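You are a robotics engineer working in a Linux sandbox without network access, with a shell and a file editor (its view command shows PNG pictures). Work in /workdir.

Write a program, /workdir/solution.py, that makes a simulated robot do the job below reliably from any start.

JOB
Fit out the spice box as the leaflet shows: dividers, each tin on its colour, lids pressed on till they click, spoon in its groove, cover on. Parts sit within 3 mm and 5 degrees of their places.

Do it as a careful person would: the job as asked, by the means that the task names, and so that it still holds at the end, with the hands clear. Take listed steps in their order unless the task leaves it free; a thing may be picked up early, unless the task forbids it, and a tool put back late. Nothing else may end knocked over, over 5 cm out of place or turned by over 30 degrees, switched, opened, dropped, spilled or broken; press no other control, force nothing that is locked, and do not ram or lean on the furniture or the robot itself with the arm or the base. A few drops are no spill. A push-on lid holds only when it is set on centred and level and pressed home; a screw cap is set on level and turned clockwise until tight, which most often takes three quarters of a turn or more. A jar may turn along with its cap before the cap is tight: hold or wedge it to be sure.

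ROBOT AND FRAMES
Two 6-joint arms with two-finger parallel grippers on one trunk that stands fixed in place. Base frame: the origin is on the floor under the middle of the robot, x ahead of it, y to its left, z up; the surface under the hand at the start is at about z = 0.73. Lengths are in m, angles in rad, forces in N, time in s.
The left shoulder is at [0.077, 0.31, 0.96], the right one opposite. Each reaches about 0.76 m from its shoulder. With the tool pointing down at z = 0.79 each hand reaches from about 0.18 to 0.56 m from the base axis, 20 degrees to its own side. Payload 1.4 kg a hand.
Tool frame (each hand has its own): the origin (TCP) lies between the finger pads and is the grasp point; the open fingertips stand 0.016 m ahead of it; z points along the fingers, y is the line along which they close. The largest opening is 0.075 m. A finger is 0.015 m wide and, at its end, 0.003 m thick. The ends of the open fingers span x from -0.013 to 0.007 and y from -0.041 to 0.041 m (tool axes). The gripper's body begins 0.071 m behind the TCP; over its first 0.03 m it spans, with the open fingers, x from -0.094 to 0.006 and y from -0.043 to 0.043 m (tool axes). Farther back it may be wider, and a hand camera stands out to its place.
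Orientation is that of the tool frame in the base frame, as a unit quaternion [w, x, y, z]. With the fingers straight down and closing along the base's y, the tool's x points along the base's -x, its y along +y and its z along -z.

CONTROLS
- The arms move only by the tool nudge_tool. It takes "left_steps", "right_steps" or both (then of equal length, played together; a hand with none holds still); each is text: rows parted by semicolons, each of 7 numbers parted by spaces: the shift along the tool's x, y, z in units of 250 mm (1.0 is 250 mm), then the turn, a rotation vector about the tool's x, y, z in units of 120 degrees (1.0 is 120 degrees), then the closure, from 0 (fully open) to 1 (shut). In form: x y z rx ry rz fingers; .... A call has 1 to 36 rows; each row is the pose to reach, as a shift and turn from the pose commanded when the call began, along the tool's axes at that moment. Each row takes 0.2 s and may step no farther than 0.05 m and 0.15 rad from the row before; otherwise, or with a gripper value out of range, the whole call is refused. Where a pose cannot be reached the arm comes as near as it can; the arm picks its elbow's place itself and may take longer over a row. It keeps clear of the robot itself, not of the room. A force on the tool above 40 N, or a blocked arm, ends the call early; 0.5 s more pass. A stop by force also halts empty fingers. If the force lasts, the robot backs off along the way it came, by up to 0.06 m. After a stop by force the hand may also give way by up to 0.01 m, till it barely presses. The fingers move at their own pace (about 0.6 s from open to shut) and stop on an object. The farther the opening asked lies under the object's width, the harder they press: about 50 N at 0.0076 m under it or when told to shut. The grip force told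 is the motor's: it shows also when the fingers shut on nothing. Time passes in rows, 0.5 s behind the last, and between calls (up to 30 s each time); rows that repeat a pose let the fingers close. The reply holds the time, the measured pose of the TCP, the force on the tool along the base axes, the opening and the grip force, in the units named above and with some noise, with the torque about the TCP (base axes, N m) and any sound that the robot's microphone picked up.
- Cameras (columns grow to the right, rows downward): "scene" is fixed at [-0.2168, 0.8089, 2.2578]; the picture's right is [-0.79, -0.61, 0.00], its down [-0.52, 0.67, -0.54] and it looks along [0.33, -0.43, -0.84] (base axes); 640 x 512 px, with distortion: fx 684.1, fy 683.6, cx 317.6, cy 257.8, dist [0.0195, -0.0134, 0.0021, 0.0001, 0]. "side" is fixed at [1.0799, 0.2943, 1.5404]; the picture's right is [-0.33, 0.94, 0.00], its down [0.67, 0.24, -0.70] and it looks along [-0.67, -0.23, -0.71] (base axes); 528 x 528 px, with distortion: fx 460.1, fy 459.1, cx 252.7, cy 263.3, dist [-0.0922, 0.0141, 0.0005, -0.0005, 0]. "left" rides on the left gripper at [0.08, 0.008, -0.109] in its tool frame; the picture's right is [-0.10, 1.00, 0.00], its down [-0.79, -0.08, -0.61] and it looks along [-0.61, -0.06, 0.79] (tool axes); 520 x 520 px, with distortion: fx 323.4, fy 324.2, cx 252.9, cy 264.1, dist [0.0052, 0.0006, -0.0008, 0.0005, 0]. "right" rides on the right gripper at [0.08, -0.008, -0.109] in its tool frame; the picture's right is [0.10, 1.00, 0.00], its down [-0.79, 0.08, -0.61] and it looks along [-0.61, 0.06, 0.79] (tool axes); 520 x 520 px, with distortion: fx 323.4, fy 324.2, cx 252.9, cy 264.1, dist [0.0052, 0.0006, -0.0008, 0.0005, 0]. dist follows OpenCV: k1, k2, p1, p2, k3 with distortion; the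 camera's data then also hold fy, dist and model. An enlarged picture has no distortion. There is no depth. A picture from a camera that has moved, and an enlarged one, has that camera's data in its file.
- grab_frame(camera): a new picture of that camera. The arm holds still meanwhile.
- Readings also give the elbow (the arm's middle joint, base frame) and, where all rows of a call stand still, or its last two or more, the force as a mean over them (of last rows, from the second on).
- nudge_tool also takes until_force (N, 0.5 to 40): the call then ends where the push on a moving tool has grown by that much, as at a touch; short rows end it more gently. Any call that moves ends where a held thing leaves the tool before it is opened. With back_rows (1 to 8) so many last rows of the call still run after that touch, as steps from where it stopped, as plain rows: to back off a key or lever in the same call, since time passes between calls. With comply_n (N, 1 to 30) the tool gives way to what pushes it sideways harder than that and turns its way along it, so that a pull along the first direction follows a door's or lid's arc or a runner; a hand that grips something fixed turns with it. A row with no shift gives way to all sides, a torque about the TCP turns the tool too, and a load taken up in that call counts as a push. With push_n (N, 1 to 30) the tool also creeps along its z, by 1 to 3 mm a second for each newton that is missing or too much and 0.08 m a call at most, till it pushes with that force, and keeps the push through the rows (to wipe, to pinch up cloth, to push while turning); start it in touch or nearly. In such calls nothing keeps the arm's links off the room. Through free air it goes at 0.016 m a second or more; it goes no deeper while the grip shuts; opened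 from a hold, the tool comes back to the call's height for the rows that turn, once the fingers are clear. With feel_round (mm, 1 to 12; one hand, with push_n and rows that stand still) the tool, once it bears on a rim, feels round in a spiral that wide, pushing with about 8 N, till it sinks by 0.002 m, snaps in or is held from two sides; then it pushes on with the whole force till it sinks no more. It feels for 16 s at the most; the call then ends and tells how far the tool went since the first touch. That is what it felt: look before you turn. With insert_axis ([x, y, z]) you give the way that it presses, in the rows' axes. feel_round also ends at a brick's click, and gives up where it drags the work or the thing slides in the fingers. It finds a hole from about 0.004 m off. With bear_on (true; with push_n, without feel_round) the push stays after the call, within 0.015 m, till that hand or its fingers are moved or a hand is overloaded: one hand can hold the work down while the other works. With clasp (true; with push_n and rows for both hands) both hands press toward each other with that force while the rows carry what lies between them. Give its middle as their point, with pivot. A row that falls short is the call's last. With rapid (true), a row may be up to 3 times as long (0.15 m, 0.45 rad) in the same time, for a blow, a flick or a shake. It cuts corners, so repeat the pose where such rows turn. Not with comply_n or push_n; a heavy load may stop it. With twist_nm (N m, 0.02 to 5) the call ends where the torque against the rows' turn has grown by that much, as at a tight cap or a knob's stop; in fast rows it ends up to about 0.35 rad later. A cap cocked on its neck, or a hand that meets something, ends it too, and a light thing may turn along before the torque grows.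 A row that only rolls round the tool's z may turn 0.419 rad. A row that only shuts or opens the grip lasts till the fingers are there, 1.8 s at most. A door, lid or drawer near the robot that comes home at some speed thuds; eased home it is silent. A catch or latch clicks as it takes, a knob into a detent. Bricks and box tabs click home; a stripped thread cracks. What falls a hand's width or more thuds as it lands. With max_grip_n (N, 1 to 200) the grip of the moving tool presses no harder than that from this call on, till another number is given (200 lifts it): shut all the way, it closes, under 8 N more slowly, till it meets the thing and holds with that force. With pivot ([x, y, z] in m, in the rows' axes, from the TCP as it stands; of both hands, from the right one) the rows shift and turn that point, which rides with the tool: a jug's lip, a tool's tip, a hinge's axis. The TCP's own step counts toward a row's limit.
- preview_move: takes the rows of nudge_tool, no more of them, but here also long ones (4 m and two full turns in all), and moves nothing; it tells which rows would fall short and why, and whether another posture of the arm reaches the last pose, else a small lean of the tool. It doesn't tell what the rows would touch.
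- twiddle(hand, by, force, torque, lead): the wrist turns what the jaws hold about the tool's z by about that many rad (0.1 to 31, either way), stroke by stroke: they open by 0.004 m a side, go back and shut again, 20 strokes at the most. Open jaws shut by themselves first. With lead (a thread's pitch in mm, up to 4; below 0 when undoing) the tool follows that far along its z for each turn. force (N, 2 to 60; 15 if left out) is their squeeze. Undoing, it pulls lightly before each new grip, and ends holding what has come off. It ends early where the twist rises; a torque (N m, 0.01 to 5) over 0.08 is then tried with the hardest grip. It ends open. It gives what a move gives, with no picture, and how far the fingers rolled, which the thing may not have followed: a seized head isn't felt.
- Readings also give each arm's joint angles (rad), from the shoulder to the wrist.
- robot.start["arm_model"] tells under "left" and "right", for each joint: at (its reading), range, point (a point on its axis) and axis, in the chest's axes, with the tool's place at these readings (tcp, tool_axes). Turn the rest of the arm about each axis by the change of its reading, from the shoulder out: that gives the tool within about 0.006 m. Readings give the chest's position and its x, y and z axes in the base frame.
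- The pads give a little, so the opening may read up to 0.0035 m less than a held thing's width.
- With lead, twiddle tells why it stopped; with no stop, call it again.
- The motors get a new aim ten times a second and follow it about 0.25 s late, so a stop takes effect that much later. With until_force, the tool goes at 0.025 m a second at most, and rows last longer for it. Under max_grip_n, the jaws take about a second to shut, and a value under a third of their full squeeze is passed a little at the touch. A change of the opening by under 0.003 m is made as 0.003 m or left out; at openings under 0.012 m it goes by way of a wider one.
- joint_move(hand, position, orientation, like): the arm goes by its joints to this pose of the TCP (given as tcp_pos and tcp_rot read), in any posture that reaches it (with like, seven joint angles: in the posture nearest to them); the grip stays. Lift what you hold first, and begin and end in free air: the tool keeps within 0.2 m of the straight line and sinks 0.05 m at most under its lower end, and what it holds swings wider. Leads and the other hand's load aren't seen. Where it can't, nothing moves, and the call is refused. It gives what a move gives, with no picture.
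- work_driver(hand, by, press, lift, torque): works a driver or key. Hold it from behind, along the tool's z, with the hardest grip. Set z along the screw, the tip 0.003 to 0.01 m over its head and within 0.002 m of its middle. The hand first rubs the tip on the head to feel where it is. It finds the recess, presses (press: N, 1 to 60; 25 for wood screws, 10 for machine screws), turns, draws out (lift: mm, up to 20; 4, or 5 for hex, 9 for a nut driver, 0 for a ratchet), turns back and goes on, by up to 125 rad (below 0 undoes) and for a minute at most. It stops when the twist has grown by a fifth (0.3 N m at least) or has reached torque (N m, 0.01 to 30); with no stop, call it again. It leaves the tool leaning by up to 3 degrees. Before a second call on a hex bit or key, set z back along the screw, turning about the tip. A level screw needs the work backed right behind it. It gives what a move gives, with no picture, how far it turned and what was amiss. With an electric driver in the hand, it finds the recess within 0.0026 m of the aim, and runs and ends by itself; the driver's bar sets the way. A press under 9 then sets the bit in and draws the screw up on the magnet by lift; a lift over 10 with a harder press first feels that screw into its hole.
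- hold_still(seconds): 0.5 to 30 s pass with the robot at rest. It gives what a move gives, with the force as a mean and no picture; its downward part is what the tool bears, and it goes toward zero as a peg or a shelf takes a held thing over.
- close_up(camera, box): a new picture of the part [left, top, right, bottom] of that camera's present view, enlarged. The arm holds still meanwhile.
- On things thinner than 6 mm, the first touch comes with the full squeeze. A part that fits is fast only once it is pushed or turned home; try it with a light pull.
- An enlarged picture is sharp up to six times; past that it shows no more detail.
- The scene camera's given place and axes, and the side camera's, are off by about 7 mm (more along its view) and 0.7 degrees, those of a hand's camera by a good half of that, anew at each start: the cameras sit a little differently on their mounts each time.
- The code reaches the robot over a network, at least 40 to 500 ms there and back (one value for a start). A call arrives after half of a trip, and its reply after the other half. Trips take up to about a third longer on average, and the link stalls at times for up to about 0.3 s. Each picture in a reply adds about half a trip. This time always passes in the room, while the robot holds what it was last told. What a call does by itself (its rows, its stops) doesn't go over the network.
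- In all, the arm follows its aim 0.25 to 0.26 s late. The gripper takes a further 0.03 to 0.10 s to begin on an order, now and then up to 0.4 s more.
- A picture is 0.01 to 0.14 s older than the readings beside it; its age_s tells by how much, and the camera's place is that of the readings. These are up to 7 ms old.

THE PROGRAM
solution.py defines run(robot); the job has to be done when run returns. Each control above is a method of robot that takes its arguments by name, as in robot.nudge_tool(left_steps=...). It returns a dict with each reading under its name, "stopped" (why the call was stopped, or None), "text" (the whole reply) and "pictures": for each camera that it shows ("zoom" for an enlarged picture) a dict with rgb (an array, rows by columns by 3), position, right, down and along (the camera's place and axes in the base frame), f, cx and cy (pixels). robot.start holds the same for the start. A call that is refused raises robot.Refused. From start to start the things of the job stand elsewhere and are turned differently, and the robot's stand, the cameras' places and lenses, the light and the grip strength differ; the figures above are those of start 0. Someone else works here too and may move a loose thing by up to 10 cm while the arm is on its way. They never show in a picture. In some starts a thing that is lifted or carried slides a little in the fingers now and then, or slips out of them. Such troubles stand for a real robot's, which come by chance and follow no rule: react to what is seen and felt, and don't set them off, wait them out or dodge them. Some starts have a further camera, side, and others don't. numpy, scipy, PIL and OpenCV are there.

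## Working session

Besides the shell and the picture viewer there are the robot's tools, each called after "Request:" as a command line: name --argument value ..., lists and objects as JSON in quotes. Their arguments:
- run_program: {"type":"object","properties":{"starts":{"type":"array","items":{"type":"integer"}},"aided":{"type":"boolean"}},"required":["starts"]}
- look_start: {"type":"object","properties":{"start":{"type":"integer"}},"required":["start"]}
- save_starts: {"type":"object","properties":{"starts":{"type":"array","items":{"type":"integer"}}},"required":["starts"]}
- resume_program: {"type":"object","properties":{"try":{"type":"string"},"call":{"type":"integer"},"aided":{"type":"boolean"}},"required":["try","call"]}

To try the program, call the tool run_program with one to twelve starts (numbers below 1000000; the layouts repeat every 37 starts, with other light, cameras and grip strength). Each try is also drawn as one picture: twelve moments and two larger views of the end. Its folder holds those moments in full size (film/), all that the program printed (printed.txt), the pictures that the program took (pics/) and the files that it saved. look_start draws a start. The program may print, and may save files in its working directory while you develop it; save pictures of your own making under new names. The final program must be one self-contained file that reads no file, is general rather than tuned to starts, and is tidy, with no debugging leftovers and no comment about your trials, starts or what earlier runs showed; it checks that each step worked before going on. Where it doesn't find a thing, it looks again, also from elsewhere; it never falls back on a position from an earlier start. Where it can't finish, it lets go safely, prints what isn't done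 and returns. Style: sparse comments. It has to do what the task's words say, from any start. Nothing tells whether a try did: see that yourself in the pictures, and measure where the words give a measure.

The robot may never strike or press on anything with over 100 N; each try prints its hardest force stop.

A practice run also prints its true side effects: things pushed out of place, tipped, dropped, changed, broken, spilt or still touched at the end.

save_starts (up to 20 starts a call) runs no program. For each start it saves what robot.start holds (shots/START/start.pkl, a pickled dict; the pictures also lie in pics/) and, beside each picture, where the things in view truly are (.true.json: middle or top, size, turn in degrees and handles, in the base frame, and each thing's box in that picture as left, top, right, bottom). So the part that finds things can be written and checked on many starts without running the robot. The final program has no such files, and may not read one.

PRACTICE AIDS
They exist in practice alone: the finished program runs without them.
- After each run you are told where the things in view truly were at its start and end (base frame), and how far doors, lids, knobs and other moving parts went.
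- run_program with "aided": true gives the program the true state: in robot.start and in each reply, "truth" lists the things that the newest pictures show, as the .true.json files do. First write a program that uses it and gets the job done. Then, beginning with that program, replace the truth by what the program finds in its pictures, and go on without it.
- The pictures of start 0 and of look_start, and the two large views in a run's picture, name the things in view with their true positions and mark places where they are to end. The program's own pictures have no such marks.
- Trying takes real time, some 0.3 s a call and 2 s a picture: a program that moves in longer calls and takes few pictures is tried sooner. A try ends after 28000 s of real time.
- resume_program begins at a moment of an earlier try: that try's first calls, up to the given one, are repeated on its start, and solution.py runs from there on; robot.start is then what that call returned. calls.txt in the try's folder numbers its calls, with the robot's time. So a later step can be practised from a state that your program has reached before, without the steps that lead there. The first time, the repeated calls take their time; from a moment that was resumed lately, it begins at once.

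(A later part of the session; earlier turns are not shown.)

```bash
cd /workdir && sed -n 1,420p src/job.py
```

```text
from calib import *  #dev
from grasps import *  #dev
from plan0 import *  #dev
from devkit import mm, note, snap  #dev

SAFE = TABLE + 0.17
RELAY = 1.2
RIM = 0.007
# The upward force that the motors' friction shows when the hand has come down through free air.
FRICTION = 2.5
# How far over its seat a thing that is down may seem to be.
SEATED = {"divider": 0.002, "tin": 0.004, "lid": 0.0025, "spoon": 0.0045}
FINE = (0.002, 0.0012, 0.0008)
# How far the box may be from where a picture should have it: the spread, and the range to search.
ELSEWHERE = [0.01, 0.01, 0.004, 0.012, 0.012, 0.05], [0.01, 0.01, 0, 0, 0, 0.05]
NUDGED = [0.004, 0.004, 0.0004, 0.003, 0.003, 0.03], [0.006, 0.006, 0, 0, 0, 0.04]
ASKEW = [0.01, 0.01, 0.01, 0.01, 0.01, 0.02], [0.012, 0.012, 0, 0, 0, 0.02]
STEADY = [0.001, 0.001, 0.0015, 0.003, 0.003, 0.003], [0.003, 0.003, 0.003, 0, 0, 0]
# The same for a thing in the pinch, from where it last lay there.
FIRM = {"divider": ([0.0004, 0.0003, 0.0004, 0.004, 0.03, 0.003], [0.001, 0, 0.001, 0, 0.06, 0]),
        "spoon": ([0.001, 0.0003, 0.001, 0.2, 0.06, 0.003], [0.003, 0, 0.0018, 0, 0.08, 0])}
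LOOSE = [0.004, 0.0006, 0.004, 0.006, 0.06, 0.005], [0.003, 0, 0.0048, 0, 0.08, 0]
ROLLED = [0.004, 0.0006, 0.002, 0.2, 0.06, 0.005], [0.008, 0, 0.003, 0, 0.08, 0]


def aloft(T):
    """T, moved up to the safe height and out from the robot's plate."""
    return frame(np.maximum(T[:3, 3], [0.25, -1, SAFE]), T[:3, :3])


def seated(X, gap=0.0055):
    """Whether the cover, at this pose from its seat, is down over the box's lip all round."""
    return apply(X, np.insert(oblong(-0.099, 0.099, -0.088, 0.088), 2, 0, 1))[:, 2].max() < gap


class Job:
    def __init__(self, robot):
        self.link = Link(robot)
        self.arms = [Arm(self.link, name) for name in ("left", "right")]
        self.world = World()
        self.clutter = self.trip = None
        for thing in self.world.parts:
            thing.grasps = grasps_for(thing)

    def other(self, arm):
        return self.arms[arm is self.arms[0]]

    # Looking round

    def survey(self):
        """Look over the table with both hands, learn the arms' errors from the box, and find the things."""
        world, views, sightings = self.world, [], []

        def look(arm):
            view = arm.look()
            views.append(view)
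            fit = sight_box(view)
            if fit:
                sightings.append((view, inv(view.T) @ fit.T, fit.info))
            return view

        def adjust():
            if not sightings:
                raise Trouble("the box was not found")
            view, seen, _ = max(sightings, key=lambda s: s[2][2, 2])
            T = view.T @ seen
            world.box.put(calibrate(self.arms, sightings, flat(*T[:2, 3], TABLE + FLOOR, yaw_of(T)))[0])
            for view in views:
                view.arm.place(view)

        def tour(arm, poses):
            seen = []
            for T in poses:
                try:
                    arm.move(T, rest=3)
                    seen.append(look(arm))
                except Trouble:
                    arm.slide(UP * 0.02)
                    arm.sync()
            return seen

        for arm in self.arms:
            find_mount(arm, [look(arm)])
        with contextlib.suppress(Trouble):
            self.arms[1].move(park_pose(self.arms[1]))
        for arm in self.arms:
            arm.closure = 1.0
            tour(arm, [survey_pose(arm, *pose) for pose in SURVEY[arm.name]])
            adjust()
            arm.closure = 0.0
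            find_mount(arm, tour(arm, calibration_poses(arm, world.box.T[:3, 3], 4)))
            self.park(arm)
        adjust()
        world.find_room(views)
        plan = Plan(views)
        for thing in [world.cover, world.rack, *sorted(world.tins, key=lambda t: t.colour == "black"),
                      *world.lids, world.spoon]:
            world.locate(thing, plan)
        note("survey", [f"{t.name[:3]}{t.sure * 100:.0f}" for t in world.things if hasattr(t, "sure")])  #dev
        self.clutter = plan.clutter()
        for thing in world.others():
            if thing.kind in ("tin", "lid"):
                self.clutter = self.clutter[np.linalg.norm(self.clutter - thing.T[:2, 3], axis=1) > 0.047]

    def find(self, thing):
        """Look for a thing anew: first round where it was last, then all over the table."""
        world, views = self.world, []
        centres = SEARCH if thing.last is None else [thing.last[:2, 3], *SEARCH]
        for k, centre in enumerate(np.insert(centres, 2, TABLE + (0.06 if thing is world.cover else 0.015), 1)):
            arm = self.nearest_arm(centre)
            arm.closure, arm.skew, pair = 1.0, np.eye(4), []
            self.park(self.other(arm))
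            for T in lookouts(world, arm, centre):
                self.travel(arm, T)
                pair.append(arm.look())
            views += pair
            near = k == 0 and thing.last is not None
            area = np.repeat(centre[:2], 2) + [-0.14, 0.14, -0.14, 0.14] if near else AREA
            sure = world.locate(thing, Plan(views, area)) if pair and thing.pattern else 0
            world.tried, first = [], sure  #dev
            if pair and thing in world.parts and (near or sure < 0.4):
                sure = world.hunt(thing, pair, centre) or sure * (sure > 0.3)
                self.hunted(thing, pair, centre)  #dev
            note(" find", thing.name, k, len(views), "%.2f %.2f" % (first, sure), thing.astray, "c", self.link.robot.count())  #dev
            if sure:
                return world.review(thing, pair)
            thing.put(None)
        thing.tries += 8
        raise Trouble(f"the {thing.name} was not found")

    def hunted(self, thing, views, centre):  #dev
        import pickle  #dev
        for score, worth, gap, T, fits in self.world.tried: note("   guess %.2f %.2f gap %.0f" % (score, worth, gap * 1e3), (T[:3, 3] - UP * TABLE) * 1e3, "tilt %.0f" % np.degrees(np.arccos(T[2, 2])), *["%.2f/%d" % (f.support, f.count) for f in fits])  #dev
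        if self.world.tried: snap(self, max(self.world.tried, key=lambda t: t[1])[4])  #dev
        pickle.dump((self.link.robot.count(), self.world.things.index(thing), centre, thing.last, [(v.T, v.tool, v.opening, v.blocked.astype(bool)) for v in views], [t.T for t in self.world.things]), open("hunt.pkl", "ab"))  #dev

    # Moving about

    def park(self, arm):
        """Take an arm out of the way; what it holds stays upright."""
        arm.skew, T = np.eye(4), park_pose(arm)
        if arm.holding:
            now = arm.true(arm.aim)
            turn = np.arctan2(*(T[:2, 3] - arm.chain.base)[::-1]) - np.arctan2(*(now[:2, 3] - arm.chain.base)[::-1])
            T = arm.nearest(frame(T[:3, 3] + [0.03, 0, -0.05], rot(UP * turn) @ now[:3, :3]))
        if np.linalg.norm(arm.true(arm.aim)[:3, 3] - T[:3, 3]) > 0.02:
            self.travel(arm, T)

    def watch(self, trip):
        """Have the idle arm look at the box from its own side, and not along a divider."""
        arm, centre, seat = self.other(trip.arm), trip.box.T[:3, 3], trip.box.T @ trip.seat
        T, aside = (watch_pose(arm, eye, centre) for eye in WATCH[arm.name])
        usual, other = (abs(unit(eye[:2] - seat[:2, 3]) @ seat[:2, 1]) for eye in WATCH[arm.name])
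        free = np.linalg.norm(aside[:2, 3] - centre[:2]) > 0.2 and self.world.headroom(aside) > 0.03
        if trip.thing.kind == "divider" and usual < min(0.4, other - 0.1) and free and arm.reaches(aside, 0.05):
            T = aside
            note("  watch aside %.2f %.2f" % (usual, other))  #dev
        if np.linalg.norm(untwist(inv(arm.true(arm.aim)) @ T)) > 0.08:
            arm.closure, arm.skew = 0.0, np.eye(4)
            self.travel(arm, T)

    def travel(self, arm, T):
        """To T by way of the safe height, round the leaflet."""
        start = arm.true(arm.aim)
        path = arm.route(start, T)
        if np.linalg.norm(T[:2, 3] - start[:2, 3]) > 0.04 or np.linalg.norm(untwist(inv(start) @ T)[3:]) > 0.3:
            A, B = (arm.nearest(aloft(P)) for P in (start, T))
            level = arm.route(A, B)
            for pull in (0.0, 0.04, 0.08, 0.12, 0.16):
                bow = np.sin(np.pi * np.arange(1, len(level)) / len(level)) ** 0.5
                path = [arm.nearest(aloft(flat(-pull * b, 0) @ P)) for b, P in zip(bow, level[:-1])] + [B]
                if min(self.world.headroom(P) for P in path) > min(0.015, *map(self.world.headroom, (A, B))) - 0.002:
                    break
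            path = arm.route(start, A) + path + arm.route(B, T)
        arm.follow(path + [T] * 2)
        arm.sync()
        if np.linalg.norm(arm.pose()[:3, 3] - T[:3, 3]) > 0.025:
            raise Trouble(f"the {arm.name} arm does not get to its place")

    # Planning

    def efforts(self, thing, T, tight, before=(None, None)):
        return [efforts(self.world, arm, thing, thing.grasps, T, tight, b) for arm, b in zip(self.arms, before)]

    def cheapest(self, thing, picks, places, care=1.0):
        return min((Trip(arm, thing, thing.grasps, a, b, care) for arm, a, b in zip(self.arms, picks, places)),
                   key=lambda t: t.cost)

    def nearest_arm(self, point):
        return min((arm for arm in self.arms if not arm.holding), key=lambda a: np.linalg.norm(a.chain.base - point[:2]))

    def plan(self, thing, errand=None):
        """The next trip: to the thing's seat or its errand, or to a spot on the table from where that is easier."""
        world, box = self.world, self.world.box
        inside = thing.kind != "cover" and np.linalg.norm(world.offset(thing)[:3, 3]) < 0.009
        picks, places = self.efforts(thing, thing.T, inside), self.efforts(thing, box.T @ thing.seat, True)
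        if errand:
            places = [[best_stroke(world, arm, errand, g.T)[:2] if g in RAKES else (np.inf, None) for g in thing.grasps]
                      for arm in self.arms]
        trip = self.cheapest(thing, picks, picks if inside else places)
        if thing.astray and thing.kind in ("tin", "lid") and thing.T[2, 2] < 0.9:
            righting = self.righting(thing)
            if righting.cost + RELAY < trip.cost:
                return righting
        trip.final, trip.inside, trip.errand, total = True, inside, errand, trip.cost
        if total > RELAY + 0.2 and thing.kind != "divider" and not inside:
            for spot in self.spots(thing):
                rest = RELAY + self.cheapest(thing, self.efforts(thing, spot, False, places), places).cost
                if rest < total:
                    first = self.cheapest(thing, picks, self.efforts(thing, spot, True, picks), 0.4)
                    if first.cost + rest < total:
                        trip, total = first, first.cost + rest
        far = not np.isfinite(total) or trip.grasp.lean > 0.6 and thing.faults > 2
        if thing.kind == "lid" and far and not (inside or thing.astray or world.spoon.done) and thing.T[0, 3] > 0.45:
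            if world.spoon.T is None:
                self.find(world.spoon)
            with contextlib.suppress(Trouble):
                return self.plan(world.spoon, thing)
        if not np.isfinite(trip.cost):
            world.lose(world.rack if thing in world.rack.riders else thing)
            raise Trouble(f"the {thing.name} is out of reach")
        turn = yaw_of(inv(box.T @ thing.seat) @ trip.target)
        if len(thing.symmetry) < 3:
            turn = min(thing.symmetry, key=lambda yaw: abs(wrap(yaw - turn)))
        trip.box, trip.seat = box, thing.seat @ flat(0, 0, 0, turn)
        return trip

    def early_trip(self):
        """The trip that fetches a lid from behind the box while the hand still fits over the box, if one is needed."""
        world, filled = self.world, self.world.filled()
        for lid in world.lids:
            if lid.T is None and lid.last is not None and lid.faults < 4:
                self.find(lid)
            if lid.T is not None and lid.T[0, 3] > world.box.T[0, 3] and lid.faults < 4:
                picks = self.efforts(lid, lid.T, False)
                later = [efforts(filled, arm, lid, lid.grasps, lid.T, False) for arm in self.arms]
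                if self.cheapest(lid, picks, picks).cost + 10 < self.cheapest(lid, later, later).cost:
                    trips = [self.cheapest(lid, picks, self.efforts(lid, spot, True, picks)) for spot in self.spots(lid)]
                    trip = min(trips, key=lambda trip: trip.cost, default=None)
                    if trip and np.isfinite(trip.cost):
                        return trip
        return None

    def righting(self, thing):
        """The trip that stands a toppled thing up again on the table."""
        grasps, trips = righting_grasps(thing), []
        for arm in self.arms:
            picks = efforts(self.world, arm, thing, grasps, thing.T, False)
            trips += [Trip(arm, thing, grasps, picks, efforts(self.world, arm, thing, grasps, spot, True, picks))
                      for spot in self.spots(thing) or [flat(*thing.T[:2, 3], TABLE)]]
        return min(trips, key=lambda trip: trip.cost)

    def spots(self, thing):
        """Free places on the table where a thing can be put down, handy for both arms."""
        world = self.world
        xy = lattice((0.2, -0.25), (0.55, 0.45), 0.01)
        xy = xy[cKDTree(self.clutter).query(xy)[0] > thing.radius + 0.01]
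        gap = world.distance(np.column_stack([xy, np.full(len(xy), TABLE + 0.004)]), world.others(thing))
        xy, chosen = xy[gap > thing.radius + 0.02], []
        for wish in ((0.33, 0.02), (0.38, -0.06), (0.33, 0.12), (0.42, 0.0)) if len(xy) else ():
            p = xy[np.argmin(np.linalg.norm(xy - wish, axis=1))]
            if all(np.linalg.norm(p - c) > 0.02 for c in chosen):
                chosen.append(p)
        return [flat(*p, TABLE, yaw) for p in chosen for yaw in (turns(6) if len(thing.symmetry) < 3 else [0])]

    def pair_lids(self):
        """Give each tin the lid that is easiest to bring to it."""
        world = self.world
        seats = [tin.seat @ flat(0, 0, NECK) for tin in world.tins]
        places = [self.efforts(world.lids[0], world.box.T @ seat, True) for seat in seats]
        costs = np.zeros((len(seats), len(seats)))
        for i, lid in enumerate(world.lids):
            if lid.T is not None:
                picks = self.efforts(lid, lid.T, False)
                costs[i] = [min(self.cheapest(lid, picks, p).cost, 4) for p in places]
        for lid, k in zip(world.lids, linear_sum_assignment(costs)[1]):
            lid.tin, lid.seat, lid.name = world.tins[k], seats[k], f"lid of the {world.tins[k].name}"
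        world.parts[9:15] = sorted(world.lids, key=lambda lid: 1 if lid.T is None else lid.T[0, 3])

    # Taking and leaving

    def sight(self, trip, within, views=()):
        """Place anew the thing that the hand is about to take; returns the tool's pose for the grasp."""
        world, thing = self.world, trip.thing
        view, turn = trip.arm.look(), inv(thing.stand(thing.T)) @ trip.source
        if thing in world.rack.riders and within > 0.01:
            fit = world.fit(world.rack, world.rack.T, view, 0.02)
            note(" rack %.2f/%d" % (fit.support, fit.count), mm(untwist(inv(world.rack.T) @ fit.T)))  #dev
            if fit.support < 0.5:
                raise Missing(world.rack)
            world.rack.put(fit.T)
        if thing.kind == "divider":
            fit = Fit([view], thing.shape, thing.T, [0.002, 0.001, 0.0005, 0.003, 0.002, 0.005],
                      world.around(thing, thing.T), [0.003, 0.002, 0, 0, 0, 0], (0.002, 0.001))
        elif views:
            fit = world.fit(thing, thing.T, view, 0.018)
            note(" one %.2f/%d" % (fit.support, fit.count), mm(untwist(inv(thing.T) @ fit.T)))  #dev
            fit = Fit([view, *views], thing.shape, upright(fit.T, True), [0.01, 0.01, 0.01, 0.2, 0.2, 0.1],
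                      world.around(thing, thing.T), [0.01, 0, 0.013, 0, 0.27, 0])
        else:
            fit = world.fit(thing, thing.T, view, within)
        note(" seen %.2f/%d" % (fit.support, fit.count), mm(untwist(inv(thing.T) @ fit.T)), "z %.1f" % ((fit.T[2, 3] - TABLE) * 1e3), "c", self.link.robot.count())  #dev
        snap(self, [fit])  #dev
        if fit.support > (0.3 if thing.kind == "divider" else 0.4):
            thing.put(fit.T)
        elif within > 0.01 or fit.sought > 25:
            raise Missing(world.rack if thing in world.rack.riders else thing)
        trip.source = thing.stand(thing.T) @ turn
        return trip.source @ trip.grasp.T

    def side_views(self, arm, T):
        """Pictures from both sides of the tool's pose T, which tell how high a thing lies."""
        views = []
        for side in (0.05, -0.05):
            P = raised(T @ flat(0, side), 0.03)
            points, room = hand_points(0.02)
            if arm.reaches(P) and self.world.clearance(apply(P, points), room) > 0.01:
                self.travel(arm, P) if not views else arm.move(P, 0.02, 3)
                views.append(arm.look())
        return views

    def opening(self, trip, T):
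        """The opening that leaves the fingers the most room, both to the thing and to what stands around."""
        def room(opening):
            P, margin = hand_points(round(opening, 4))
            outside = self.world.clearance(apply(T, P), margin, trip.thing) + 0.0015
            return min(outside, (opening - trip.grasp.width) / 2) + 0.05 * opening
        return max(np.linspace(trip.grasp.wide, trip.grasp.loose, 4), key=room)

    def reach(self, trip):
        """Bring the fingers down to the thing after a look from above; returns the pose that they aim at."""
        arm, T, mate = trip.arm, trip.source @ trip.grasp.T, self.other(trip.arm)
        if min(np.linalg.norm(mate.pose()[:2, 3] - P[:2, 3]) for P in (T, trip.target)) < 0.27 or mate.pose()[2, 3] < 0.96:
            self.park(mate)
        height = max(0.03, TABLE + 0.075 - T[2, 3])
        arm.closure, arm.skew = 1 - self.opening(trip, T) / OPEN, np.eye(4)
        over = arm.nearest(raised(T, height))
        views = self.side_views(arm, over) if trip.thing.kind == "spoon" and not trip.inside else []
        arm.move(over, 0.02, 3) if views else self.travel(arm, over)
        T = self.sight(trip, 0.012, views)
        arm.descend(raised(T, 0.002 if trip.thing.kind == "spoon" else -0.002), height - 0.006)
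        return T

    def approach(self, trip):
        """Bring the fingers exactly to their place at the thing; returns that pose and by how much they miss it."""
        arm, spoon = trip.arm, trip.thing.kind == "spoon"
        self.reach(trip)
        T = self.sight(trip, 0.004)
        note(" down", "%.1f" % ((arm.pose() - T)[2, 3] * 1e3), arm.reading("wrist_force"))  #dev
        push = arm.reading("wrist_force")[2] - FRICTION
        if push > 2:
            high = apply(arm.pose(), TIP)[2] > max(apply(T, TIP)[2] + 0.003 + 0.002 * spoon, TABLE + 0.008)
            if high and push > (5.5 if spoon else 12):
                raise Trouble(f"a finger stands on something beside the {trip.thing.name}")
            arm.slide(UP * (0.004 + push / 2000), 0.002)
        n = self.link.robot.count()  #dev
        miss = arm.trim(T, [0, 0, 0.01], 0.0013, np.inf if push > 2 or spoon else 0.0015)
        note(" trim", self.link.robot.count() - n, mm(miss))  #dev
        if spoon:
            self.feel_down(trip, T)
            miss[2] = (trip.source @ trip.grasp.T - arm.pose())[2, 3]
        return T, miss

    def feel_down(self, trip, T):
        """Lower the fingertips round the spoon's handle, till they meet what it lies on."""
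        arm = trip.arm
        for _ in range(12):
            over = (arm.pose() - T)[2, 3]
            touch = arm.reading("wrist_force")[2] > (9 if over > 0.001 else 5.5)
            note("  feel %.1f" % (over * 1e3), arm.reading("wrist_force"))  #dev
            if touch or over < (-0.009 if trip.thing.faults else -0.004):
                break
            arm.slide(-UP * 0.0018, 0.002)
        if over < 0.005 and (trip.inside or (apply(T, TIP) - apply(trip.grasp.T, TIP))[2] < TABLE + 0.005):
            trip.source = raised(trip.source, over)

    def draw(self, arm, thing, hold):
        """Draw a thing nearer over the table, with the shut fingers or with what they hold."""
        cost, T, legs = best_stroke(self.world, arm, thing, hold)
        note(" draw", thing.name, arm.name, "cost %.2f" % cost, "r %.3f" % arm.span(thing.T), None if legs is None else legs[-1] * 1e3)  #dev
        if not np.isfinite(cost):
            raise Trouble(f"the {thing.name} cannot be drawn nearer")
        trip = Trip(arm, thing, [Grasp(inv(thing.T) @ T)], [(cost, thing.T)], [(0, frame(legs[-1]) @ thing.T)])
        self.trip = self.trip or trip
        tip = apply(self.reach(trip), TIP)
        def peek(tag):  #dev
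            if thing.kind != "lid": return  #dev
            view = arm.look(); fit = self.world.fit(thing, thing.T, view, 0.025)  #dev
            sp = Fit([view], self.world.spoon.shape, arm.pose() @ inv(hold), [1e-5] * 6); snap(self, [sp, fit])  #dev
            note("  peek", tag, "%.2f" % fit.support, "lid in spoon frame", (hold @ inv(arm.pose()) @ fit.T)[:3, 3] * 1e3, "moved", mm(untwist(inv(T0) @ fit.T)), "c", self.link.robot.count())  #dev
        T0 = thing.T; peek("down")  #dev
        start, lead, way = arm.true(arm.aim), np.zeros(3), unit(legs[-1])
        for k, shift in enumerate([*legs, *[legs[-1]] * 3]):
            arm.move(frame(shift + lead) @ start, 0.003, 0)
            miss = tip + shift - apply(arm.pose(), TIP)
            note("   miss", miss * 1e3, arm.reading("wrist_force"))  #dev
            if k >= len(legs) - 1 and miss @ way < 0.003:
                break
            lead += 0.7 * np.clip(miss, [-0.012, -0.012, -0.004], [0.012, 0.012, 0.004])
        thing.put(frame(legs[-1] * .85) @ thing.T); peek("end"); thing.put(T0)  #dev
        arm.move(frame(-0.005 * way) @ arm.pose(), rest=1)
        arm.move(raised(arm.pose(), 0.05), 0.008)
        thing.put(frame(legs[-1] - 0.008 * way) @ thing.T)
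        self.world.lose(thing)

    def draw_box(self):
        """Draw the box a little nearer if it stands at the end of the arms' reach."""
        world, box = self.world, self.world.box
        places = [self.efforts(d, box.T @ d.seat, True) for d in world.dividers]
        if max(self.cheapest(d, p, p).cost for d, p in zip(world.dividers, places)) > 4:
            self.draw(self.nearest_arm(box.T[:3, 3]), box, np.eye(4))

    def rake(self, trip):
        """Rake a lid that lies out of reach nearer with the spoon, and put the spoon down again."""
        lid, trip.errand, trip.faults = trip.errand, None, 3
        lid.faults = 0
        fits = np.isfinite(best_stroke(self.world, trip.arm, lid, inv(trip.held))[0])
        self.draw(trip.arm, lid, inv(trip.held) if fits else trip.grasp.T)
        self.shed(trip)
```

```bash
cd /workdir && sed -n 420,860p src/job.py
```

```text
    def pick(self, trip):
        world, arm, thing, grasp = self.world, trip.arm, trip.thing, trip.grasp
        T, miss = self.approach(trip)
        if np.hypot(*miss[:2]) > 0.005 or miss[2] < -0.008:
            raise Trouble(f"the fingers do not get to the {thing.name}")
        trip.held = inv(arm.pose()) @ trip.source
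        trip.held[1, 3] = 0
        arm.grip(0)
        note(" grip", arm.reading("opening"), arm.reading("grip_force"))  #dev
        if abs(arm.reading("opening") + 0.001 - grasp.width) > 0.0035:
            arm.grip(self.opening(trip, T))
            raise Missing(world.rack if thing in world.rack.riders else thing)
        world.take(thing)
        arm.holding = max(grasp.width - 0.005, 0.0015)
        if not trip.inside:
            arm.slide(UP * 0.02, 0.005)

    def let_go(self, trip):
        arm, T = trip.arm, trip.arm.pose()
        trip.thing.put(T @ trip.held)
        arm.holding = 0
        arm.grip(self.opening(trip, T))
        arm.slide(UP * max(0.035, TABLE + 0.095 - T[2, 3]), 0.006)
        arm.sync()

    def put_down(self, trip):
        arm, thing = trip.arm, trip.thing
        goal, arm.skew = trip.target @ inv(trip.held), np.eye(4)
        try:
            self.travel(arm, arm.nearest(raised(goal, 0.055)))
            arm.descend(raised(goal, -0.004), 0.03)
        except Trouble:
            self.world.mishaps += [goal] * 3
            raise
        self.let_go(trip)
        thing.put(flat(*thing.T[:2, 3], TABLE, yaw_of(thing.T)))

    def shed(self, trip):
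        """Put the held thing down on the table, where it was taken if there is no better spot."""
        ways = [(efforts(self.world, trip.arm, trip.thing, [trip.grasp], spot, True)[0]) for spot in self.spots(trip.thing)]
        trip.target = min(ways + [(9, trip.source)], key=lambda way: way[0])[1]
        self.put_down(trip)

    # Watching the work in the box

    def overview(self, trip):
        """A picture of the box from the hand that watches."""
        arm = trip.arm
        view = self.other(arm).zoom(apply(self.world.box.T, lattice((-0.105, -0.11, -0.01), (0.105, 0.075, 0.06), 0.1)))
        for part in gripper_parts(arm.reading("opening")):
            view.block(apply(arm.pose(), part), 0.005)
        return view

    def see_box(self, trip, view, sigma, search):
        """The box's pose according to this view."""
        world, box = self.world, self.world.box
        fixed = [divider for divider in world.dividers if divider.done]
        scene = world.scene(box, *fixed)
        if trip.arm.holding:
            scene.append((trip.thing.shape, trip.arm.pose() @ trip.held))
        shape = Group([(box.shape, np.eye(4))] + [(divider.shape, divider.seat) for divider in fixed])
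        fit = Fit([view], shape, box.T, sigma, scene, search)
        self.said += " %.2f/%d " % (fit.support, fit.count) + mm(untwist(inv(box.T) @ fit.T))  #dev
        self.debug.append(fit)  #dev
        if fit.support < 0.3:
            note(self.said); snap(self, self.debug)  #dev
            raise Missing(box)
        return fit.T

    def align(self, view, seen, lasting):
        """Set a view right in which the box was seen at this pose."""
        shift = self.world.box.T @ inv(seen)
        view.T, view.tool = shift @ view.T, shift @ view.tool
        if lasting:
            view.arm.skew = shift @ view.arm.skew

    def views(self, trip, anew=False):
        """A picture from the working hand and one from the other, each set right by the box.

        At first the working hand tells where the box stands; after that the still one tells how it moves.
        """
        self.said, self.debug = "", []  #dev
        box, own, far = self.world.box, trip.arm.look(), self.overview(trip)
        first, second = (own, far) if anew else (far, own)
        seen = self.see_box(trip, first, *(ELSEWHERE if anew else NUDGED))
        box.put(upright(frame(np.r_[seen[:2, 3], box.T[2, 3]], seen[:3, :3])))
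        self.align(first, seen, anew)
        self.align(second, self.see_box(trip, second, *(ASKEW if anew else STEADY)), True)
        trip.views = own, far
        return own, far

    def see_cover(self, trip):
        """The cover's pose from its seat; the box, which it hides, is taken to stand still."""
        arm, cover, view = trip.arm, trip.thing, self.overview(trip)
        T = arm.pose() @ trip.held if arm.holding else cover.T
        fit = max((Fit([view], cover.shape, T, [0.01] * 3 + [0.03] * 3, search=search)
                   for search in ([0.012, 0.012, 0, 0, 0, 0.03], [0.004, 0.004, 0.005, 0.05, 0.05, 0])), key=lambda f: f.count)
        X = inv(self.world.box.T @ trip.seat) @ fit.T
        snap(self, [fit])  #dev
        note("  obs", mm(untwist(X)), "| %.2f/%d" % (fit.support, fit.count), mm(untwist(inv(T) @ fit.T)), "| F", arm.reading("wrist_force")[2], "c", self.link.robot.count())  #dev
        if fit.support < 0.5:
            raise Missing(cover)
        trip.held, trip.views = inv(arm.pose()) @ fit.T, [view]
        return X

    def observe(self, trip, anew=False):
        """The held thing's pose from its seat."""
        world, thing = self.world, trip.thing
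        if thing is world.cover:
            return self.see_cover(trip)
        views = self.views(trip, anew)
        long, fits = len(thing.symmetry) < 3, []
        sigma, search = ROLLED if thing is world.spoon else LOOSE
        guesses = [(1.0, 0, *FIRM[thing.kind])] if long and not anew else []
        guesses += [(0.7 - 4 * abs(slip), slip, sigma, np.multiply(search, wide))
                    for slip, wide in [(0, 1), (0, 3)] + [(x, 2) for x in (0.012, -0.012, 0.024, -0.024, 0.036, -0.036) if long]]
        for worth, slip, sigma, search in guesses:
            tool = inv(trip.held @ flat(slip, 0))
            pinch = flat(*apply(tool, [0, 0, 0.007]), np.arctan2(-tool[0, 1], tool[1, 1]))
            fit = Fit(views, thing.shape, views[0].tool @ inv(tool), sigma, world.scene(), search, FINE, 0.03, pinch)
            fits.append((fit.count * worth, fit))
            if fit.support > (0.65 if long else 0.55):
                break
        fit = max(fits, key=lambda found: found[0])[1]
        if thing is world.spoon:
            fit.T = thing.stand(fit.T)
        trip.held = inv(views[0].tool) @ fit.T
        X = inv(world.box.T @ trip.seat) @ fit.T
        snap(self, self.debug + [fit])  #dev
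        note("  obs", mm(untwist(X)), "| %.2f/%d" % (fit.support, fit.count), mm(untwist(trip.grasp.T @ trip.held)), "|" + self.said, "| F", trip.arm.reading("wrist_force")[2], "c", self.link.robot.count())  #dev
        self.record(trip, "obs", X, fit)  #dev
        return X

    def record(self, trip, tag, X, fit):  #dev
        import pickle  #dev
        pickle.dump((tag, self.link.robot.count(), trip.thing.name, trip.arm.name, trip.seat, X, self.world.box.T, fit.support, [(v.T, v.tool) for v in trip.views], {t.name: (inv(self.world.box.T) @ t.T, t.done) for t in self.world.box.load()[1:]}), open("rec.pkl", "ab"))  #dev

    def refit(self, trip, thing):
        """Place anew a thing that stands level in the box."""
        world = self.world
        scene = world.scene(thing, thing.tin)
        if trip.arm.holding:
            scene.append((trip.thing.shape, trip.views[0].tool @ trip.held))
        fit = Fit(trip.views, thing.shape, thing.T, [0.002, 0.002, 0.0001, 0.001, 0.001, 0.001], scene,
                  [0.003, 0.003, 0, 0, 0, 0], FINE, 0.03)
        if fit.count > 40 and fit.support > 0.45:
            world.stow(thing, frame(np.r_[fit.T[:2, 3], thing.T[2, 3]], thing.T[:3, :3]))
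        self.said += " %.2f/%d:%.1f,%.1f" % (fit.support, fit.count, *(world.offset(thing)[:2, 3] * 1000))  #dev

    def check(self, trip):
        """See where the thing has come to rest, and whether the tins still stand in their places."""
        world, thing = self.world, trip.thing
        if thing is world.cover:
            X = self.see_cover(trip)
            thing.done = seated(X, 0.003) and np.hypot(*X[:2, 3]) < 0.012
            world.stow(thing, world.box.T @ trip.seat @ (np.eye(4) if thing.done else X))
            return
        guess = inv(world.box.T) @ thing.T
        views = self.views(trip)
        fit = Fit(views, thing.shape, world.box.T @ guess,
                  [0.005, 0.005, 0.005, 0.03, 0.03, 0.05 if len(thing.symmetry) < 3 else 0.001],
                  world.scene(thing), [0.004, 0.004, 0.004, 0, 0, 0], FINE, 0.03)
        X = inv(world.box.T @ trip.seat) @ fit.T
        snap(self, self.debug + [fit])  #dev
        note("  rests", mm(untwist(X)), "| %.2f/%d" % (fit.support, fit.count), "|" + self.said, "c", self.link.robot.count())  #dev
        self.record(trip, "rests", X, fit)  #dev
        if fit.support < 0.25:
            raise Missing(thing)
        level = X[2, 3] < SEATED[thing.kind] and tilt_of(X) < 0.06
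        thing.fast = thing.fast and X[2, 3] < 0.004
        world.stow(thing, world.box.T @ trip.seat @ (flat(*X[:2, 3], 0, yaw_of(X)) if level else X))
        self.said = "   self/others"  #dev
        if level:
            self.refit(trip, thing)
        thing.done = level and world.placed(thing) and (thing.kind != "lid" or thing.fast)
        for tin in world.tins:
            top = tin.load()[-1]
            if top.done and top is not thing and tin is not thing.tin:
                self.refit(trip, top)
                top.done = np.hypot(*world.offset(top)[:2, 3]) < 0.0024
        note(self.said)  #dev

    # Setting things in

    def hover(self, trip, height):
        if not trip.inside:
            self.travel(trip.arm, trip.arm.nearest(trip.goal(height)))
        self.watch(trip)
        trip.bias = np.zeros(3)
        return self.observe(trip, True)

    def sway(self, trip, X, rows, sizes):
        """Bring the held thing slowly toward a pose from its seat, while the wrist sways it."""
        arm = trip.arm
        way = untwist(inv(arm.aim) @ arm.order(trip.goal(0, frame(trip.bias) @ X)))
        arm.wiggle([arm.aim @ twist(way * min(1, k / (rows - 4))) for k in range(1, rows + 1)],
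                   trip.held[:3, 3], trip.box.T @ trip.seat, sizes)
        return self.observe(trip)

    def lower(self, trip, X, rows=14, sizes=(0.003, 0.003, 0.012)):
        """Sway down to a pose in free air, and learn how far the arm trails."""
        seen = self.sway(trip, X, rows, sizes)
        trip.bias -= [0.7, 0.7, 0.9] * np.clip(seen[:3, 3] - X[:3, 3], -0.006, 0.006)
        trip.bias = np.clip(trip.bias, [-0.008, -0.008, -0.005], 0.008)
        return seen

    def settle(self, trip, X):
        """From X, bring the held thing or the fingertips onto its seat or just over it, as near the middle as may be."""
        for attempt in range(7):
            least = max(-apply(inv(trip.held), FINGER[2:5])[:, 2].min(), 0)
            gap = X[2, 3] - least
            near = np.hypot(*X[:2, 3]) < 0.0013 + 0.0002 * attempt and abs(yaw_of(X)) < 0.04
            if gap < 0.002 and near or gap > 0.007 and attempt > 1 or attempt == 6:
                break
            sliding = trip.thing.fast and attempt < 2
            if gap < 0.005 and not sliding:
                trip.arm.slide(UP * (trip.goal(least + 0.006)[2, 3] - trip.arm.true(trip.arm.aim)[2, 3]), 0.003)
            X = self.lower(trip, flat(0, 0, least + (0.001 if sliding else 0.0004)))
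        if gap > 0.004:
            raise Trouble(f"the {trip.thing.name} does not go down onto its seat")

    def set_divider(self, trip):
        """Feel for the slots with the divider's foot, then shake it down."""
        arm, half, bias, stalls = trip.arm, trip.thing.radius, np.zeros(3), 0
        X = self.hover(trip, 0.05)
        if not trip.inside:
            arm.descend(trip.goal(0.031), 0.012)
            X = self.observe(trip)
        for step in range(14):
            target, foot, height = trip.box.T @ trip.seat, trip.held[:3, 3], X[2, 3]
            ends = height + half * X[2, 0] * np.array([-1, 1])
            if ends.max() < 0.0012 or stalls and height < 0.004:
                return
            if stalls > 1:
                break
            entered = ends.max() < 0.0268 and (abs(X[1, 3]) < 0.003 or height < 0.02)
            if entered:
                way = untwist(inv(arm.aim) @ arm.order(trip.goal(max(height - 0.012, -0.005))))
                arm.wiggle([arm.aim @ twist(way * min(1, k / 9)) for k in range(1, 13)], foot, target, [0.002, 0.002, 0.012])
            else:
                bias -= 0.6 * np.r_[X[:2, 3], yaw_of(X)]
                pitch = np.clip(untwist(X)[4], -0.02, 0.02) * (ends.min() < 0.0265)
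                T = trip.goal(0.029 - half * abs(pitch), flat(*bias[:2], 0, bias[2]) @ frame(R=rot([0, pitch, 0])))
                arm.wiggle([arm.order(raised(arm.lag(T), -0.007 * min(1, k / 24))) for k in range(1, 31)],
                           foot, target, [0.0025, 0.005, 0.026])
            X = self.observe(trip)
            stalls += entered and height - X[2, 3] < 0.002
        raise Trouble(f"the {trip.thing.name} does not go into its slots")

    def set_tin(self, trip):
        X = self.hover(trip, 0.06)
        if not trip.inside:
            self.lower(trip, flat(0, 0, 0.036))
            X = self.lower(trip, flat(0, 0, 0.008), 18)
        self.settle(trip, X)

    def hook(self, trip):
        """Tip the lid a little, so that its low edge finds its way round the tin's neck."""
        arm, tin, seat = trip.arm, trip.thing.tin, trip.box.T @ trip.seat
        inward = np.r_[seat[:2, :2].T @ unit(arm.chain.base - seat[:2, 3]), 0]
        tilt = frame(R=rot(0.07 * np.cross(UP, inward)))
        for attempt in range(5):
            self.refit(trip, tin)
            note("   tin", self.said.split()[-1])  #dev
            over = flat(*(inv(trip.box.T @ trip.seat) @ tin.T)[:2, 3]) @ frame(0.0012 * inward) @ tilt
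            arm.move(trip.goal(0.02, over), 0.01, 0)
            self.lower(trip, raised(over, 0.011), 14, (0.004, 0.004, 0))
            X = self.sway(trip, raised(over, 0.003), 28, (0.004, 0.004, 0))
            if X[2, 3] < RIM - 0.0014:
                return
            arm.slide(UP * 0.025)
            self.observe(trip)
        raise Trouble(f"the {trip.thing.name} does not go on")

    def press(self, trip, limit):
        """Press straight down on the held thing until it clicks, then ease off."""
        arm, force = trip.arm, 0
        rest = arm.aim
        for more in (10, 7, 4, 3, 3, 3, 3, 3):
            arm.send([arm.pressing(rest, trip.held[:3, 3], force + more * k / 6) for k in range(1, 7)])
            force += more
            note("  push", force, arm.reading("wrist_force"), self.link.sounds)  #dev
            if self.clicked() or np.linalg.norm(arm.reading("wrist_force")) > limit:
                break
        arm.send([arm.pressing(rest, trip.held[:3, 3], f) for f in np.linspace(force, 0, 12)])

    def clicked(self):
        return "snap" in self.link.sounds or "click" in self.link.sounds

    def pull(self, trip):
        """Lift the lid a little, and see whether its tin comes along."""
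        tin = trip.thing.tin
        self.lower(trip, flat(0, 0, 0.011))
        lid = trip.views[0].tool @ trip.held
        scene = self.world.scene(tin) + [(trip.thing.shape, lid)]
        along, left = (Fit(trip.views, tin.shape, T, [0.002, 0.002, 0.0005, 0.01, 0.01, 0.001], scene,
                           [0.003, 0.003, 0, 0, 0, 0], (0.001, 0.0008), 0.03) for T in (lid @ flat(0, 0, -NECK), tin.T))
        note("   pull %.2f/%d %.2f/%d" % (along.support, along.count, left.support, left.count))  #dev
        return along.support > left.support

    def set_lid(self, trip):
        lid = trip.thing
        X = self.hover(trip, 0.04)
        self.link.sounds = ""
        if X[2, 3] > RIM - 0.0014 and not lid.fast:
            self.hook(trip)
        for limit in () if lid.fast else (28, 32):
            if not self.clicked():
                self.sway(trip, flat(0, 0, 0.001), 16, (0.004, 0.004, 0))
                self.press(trip, limit)
        lid.fast = lid.fast or self.clicked() or self.pull(trip)
        if not lid.fast:
            raise Trouble(f"the {lid.name} does not click")
        self.settle(trip, self.observe(trip))

    def set_spoon(self, trip):
        X = self.hover(trip, 0.06)
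        if not trip.inside:
            self.lower(trip, flat(0, 0, 0.026))
            X = self.lower(trip, flat(0, 0, 0.012))
        self.settle(trip, X)

    def set_cover(self, trip):
        """Hook one corner of the cover over the box's lip, draw it against the lip, and let the rest down."""
        arm, box = trip.arm, self.world.box
        if np.linalg.norm(arm.pose()[:2, 3] - box.T[:2, 3]) < 0.15:
            self.park(arm)
        self.watch(trip)
        self.said, self.debug = "", []  #dev
        view = self.overview(trip)
        self.align(view, self.see_box(trip, view, ASKEW[0], ASKEW[1]), True)
        self.hover(trip, 0.06)
        self.see_box(trip, trip.views[0], [0.001] * 3 + [0.002] * 3, None)
        note("  box", self.said)  #dev
        for corner in np.array([[1, 1, 0], [-1, 1, 0]] * 2) @ trip.seat[:3, :3]:
            tilt = frame(R=rot(0.06 * np.cross(UP, corner)))
            for height in (0.042, 0.026):
                self.lower(trip, frame(0.003 * corner + UP * height) @ tilt)
            for height in (0.0085, 0.005, 0.002):
                X = self.sway(trip, frame(0.003 * corner + UP * height) @ tilt, 14, (0.002, 0.002, 0.008))
                if apply(X, corner * [0.0995, 0.08775, 0])[2] < 0.0045:
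                    break
            self.sway(trip, frame(-0.006 * corner + UP * height) @ tilt, 14, (0.002, 0.002, 0.012))
            X = self.sway(trip, frame(-0.005 * corner + UP * 0.001), 30, (0.002, 0.002, 0.015))
            if not seated(X):
                X = self.sway(trip, frame(-0.002 * corner - UP * 0.001), 20, (0.004, 0.004, 0.02))
            if seated(X):
                return
            arm.slide(UP * 0.03)
            self.observe(trip)
        raise Trouble("the cover does not go on")

    # The job

    def step(self, thing):
        """One trip with a thing, or the rest of it."""
        world = self.world
        for lost in (world.box, world.rack if thing in world.rack.riders else thing):
            if lost.T is None and not (lost is thing and self.holding()):
                self.find(lost)
        if not self.holding():
            self.trip = None
            self.trip = trip = thing is world.dividers[0] and self.early_trip() or self.plan(thing)
            note(trip.thing.name, trip.arm.name, "inside" if trip.inside else "rake" if trip.errand else "final" if trip.final else "relay", "cost %.2f lean %.0f" % (trip.cost, np.degrees(trip.grasp.lean)), "bend %.2f %.2f" % tuple(trip.arm.chain.bend(trip.arm.posture(T @ trip.grasp.T)) for T in (trip.source, trip.target)), "t", self.link.last["t"], "call", self.link.robot.count())  #dev
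            self.pick(trip)
        trip, thing = self.trip, self.trip.thing
        if trip.errand:
            return self.rake(trip)
        if not trip.final:
            return self.shed(trip) if trip.faults else self.put_down(trip)
        if trip.faults > 2 and not (trip.inside or thing.fast or thing.kind == "divider"):
            return self.shed(trip)
        getattr(self, "set_" + thing.kind)(trip)
        self.let_go(trip)
        self.check(trip)

    def holding(self):
        return any(arm.holding for arm in self.arms)

    def recover(self, trouble):
        """Draw the working hand back after something has gone wrong."""
        trip = self.trip
        if isinstance(trouble, Missing):
            self.world.lose(trouble.thing)
        if trip is None:
            return
        arm = trip.arm
        trip.faults += 1
        trip.thing.faults += 1
        if not arm.holding:
            self.world.mishaps.append(trip.source @ trip.grasp.T)
        if arm.holding and arm.reading("opening") < arm.holding:
            trip.thing.put(arm.pose() @ trip.held)
            self.world.lose(trip.thing)
            arm.holding = 0
        for _ in range(4) if not trip.inside or not arm.holding else ():
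            try:
                arm.slide(UP * np.clip(TABLE + 0.13 - arm.pose()[2, 3], 0.002, 0.1), 0.005)
                return arm.sync()
            except Trouble:
                continue

    def leave(self):
        """Set down whatever is still held, and take both hands clear."""
        if self.holding():
            with contextlib.suppress(Trouble):
                self.shed(self.trip)
        for arm in self.arms:
            with contextlib.suppress(Trouble):
                self.park(arm)

    def work(self):
        world = self.world
        try:
            if world.box.tries: raise StopIteration  #dev
            world.box.tries = 1  #dev
            self.draw_box()
        except StopIteration: pass  #dev
        except Trouble as trouble:
            self.recover(trouble)
        while world.todo():
            thing = world.todo()[0]
            if self.holding():
                thing = self.trip.thing
            if thing.kind == "lid" and thing.tin is None:
                self.pair_lids()
            thing.tries += 1
            if thing.tries > 24:
                raise Trouble(f"the {thing.name} could not be put in its place")
            try:
                self.step(thing)
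            except Trouble as trouble:
                note("TROUBLE", trouble, "c", self.link.robot.count())  #dev
                self.recover(trouble)
                if thing.kind == "lid" and self.trip is None:
                    world.parts[9:15] = sorted(world.parts[9:15], key=lambda lid: lid is thing)
            self.after(thing)  #dev
```

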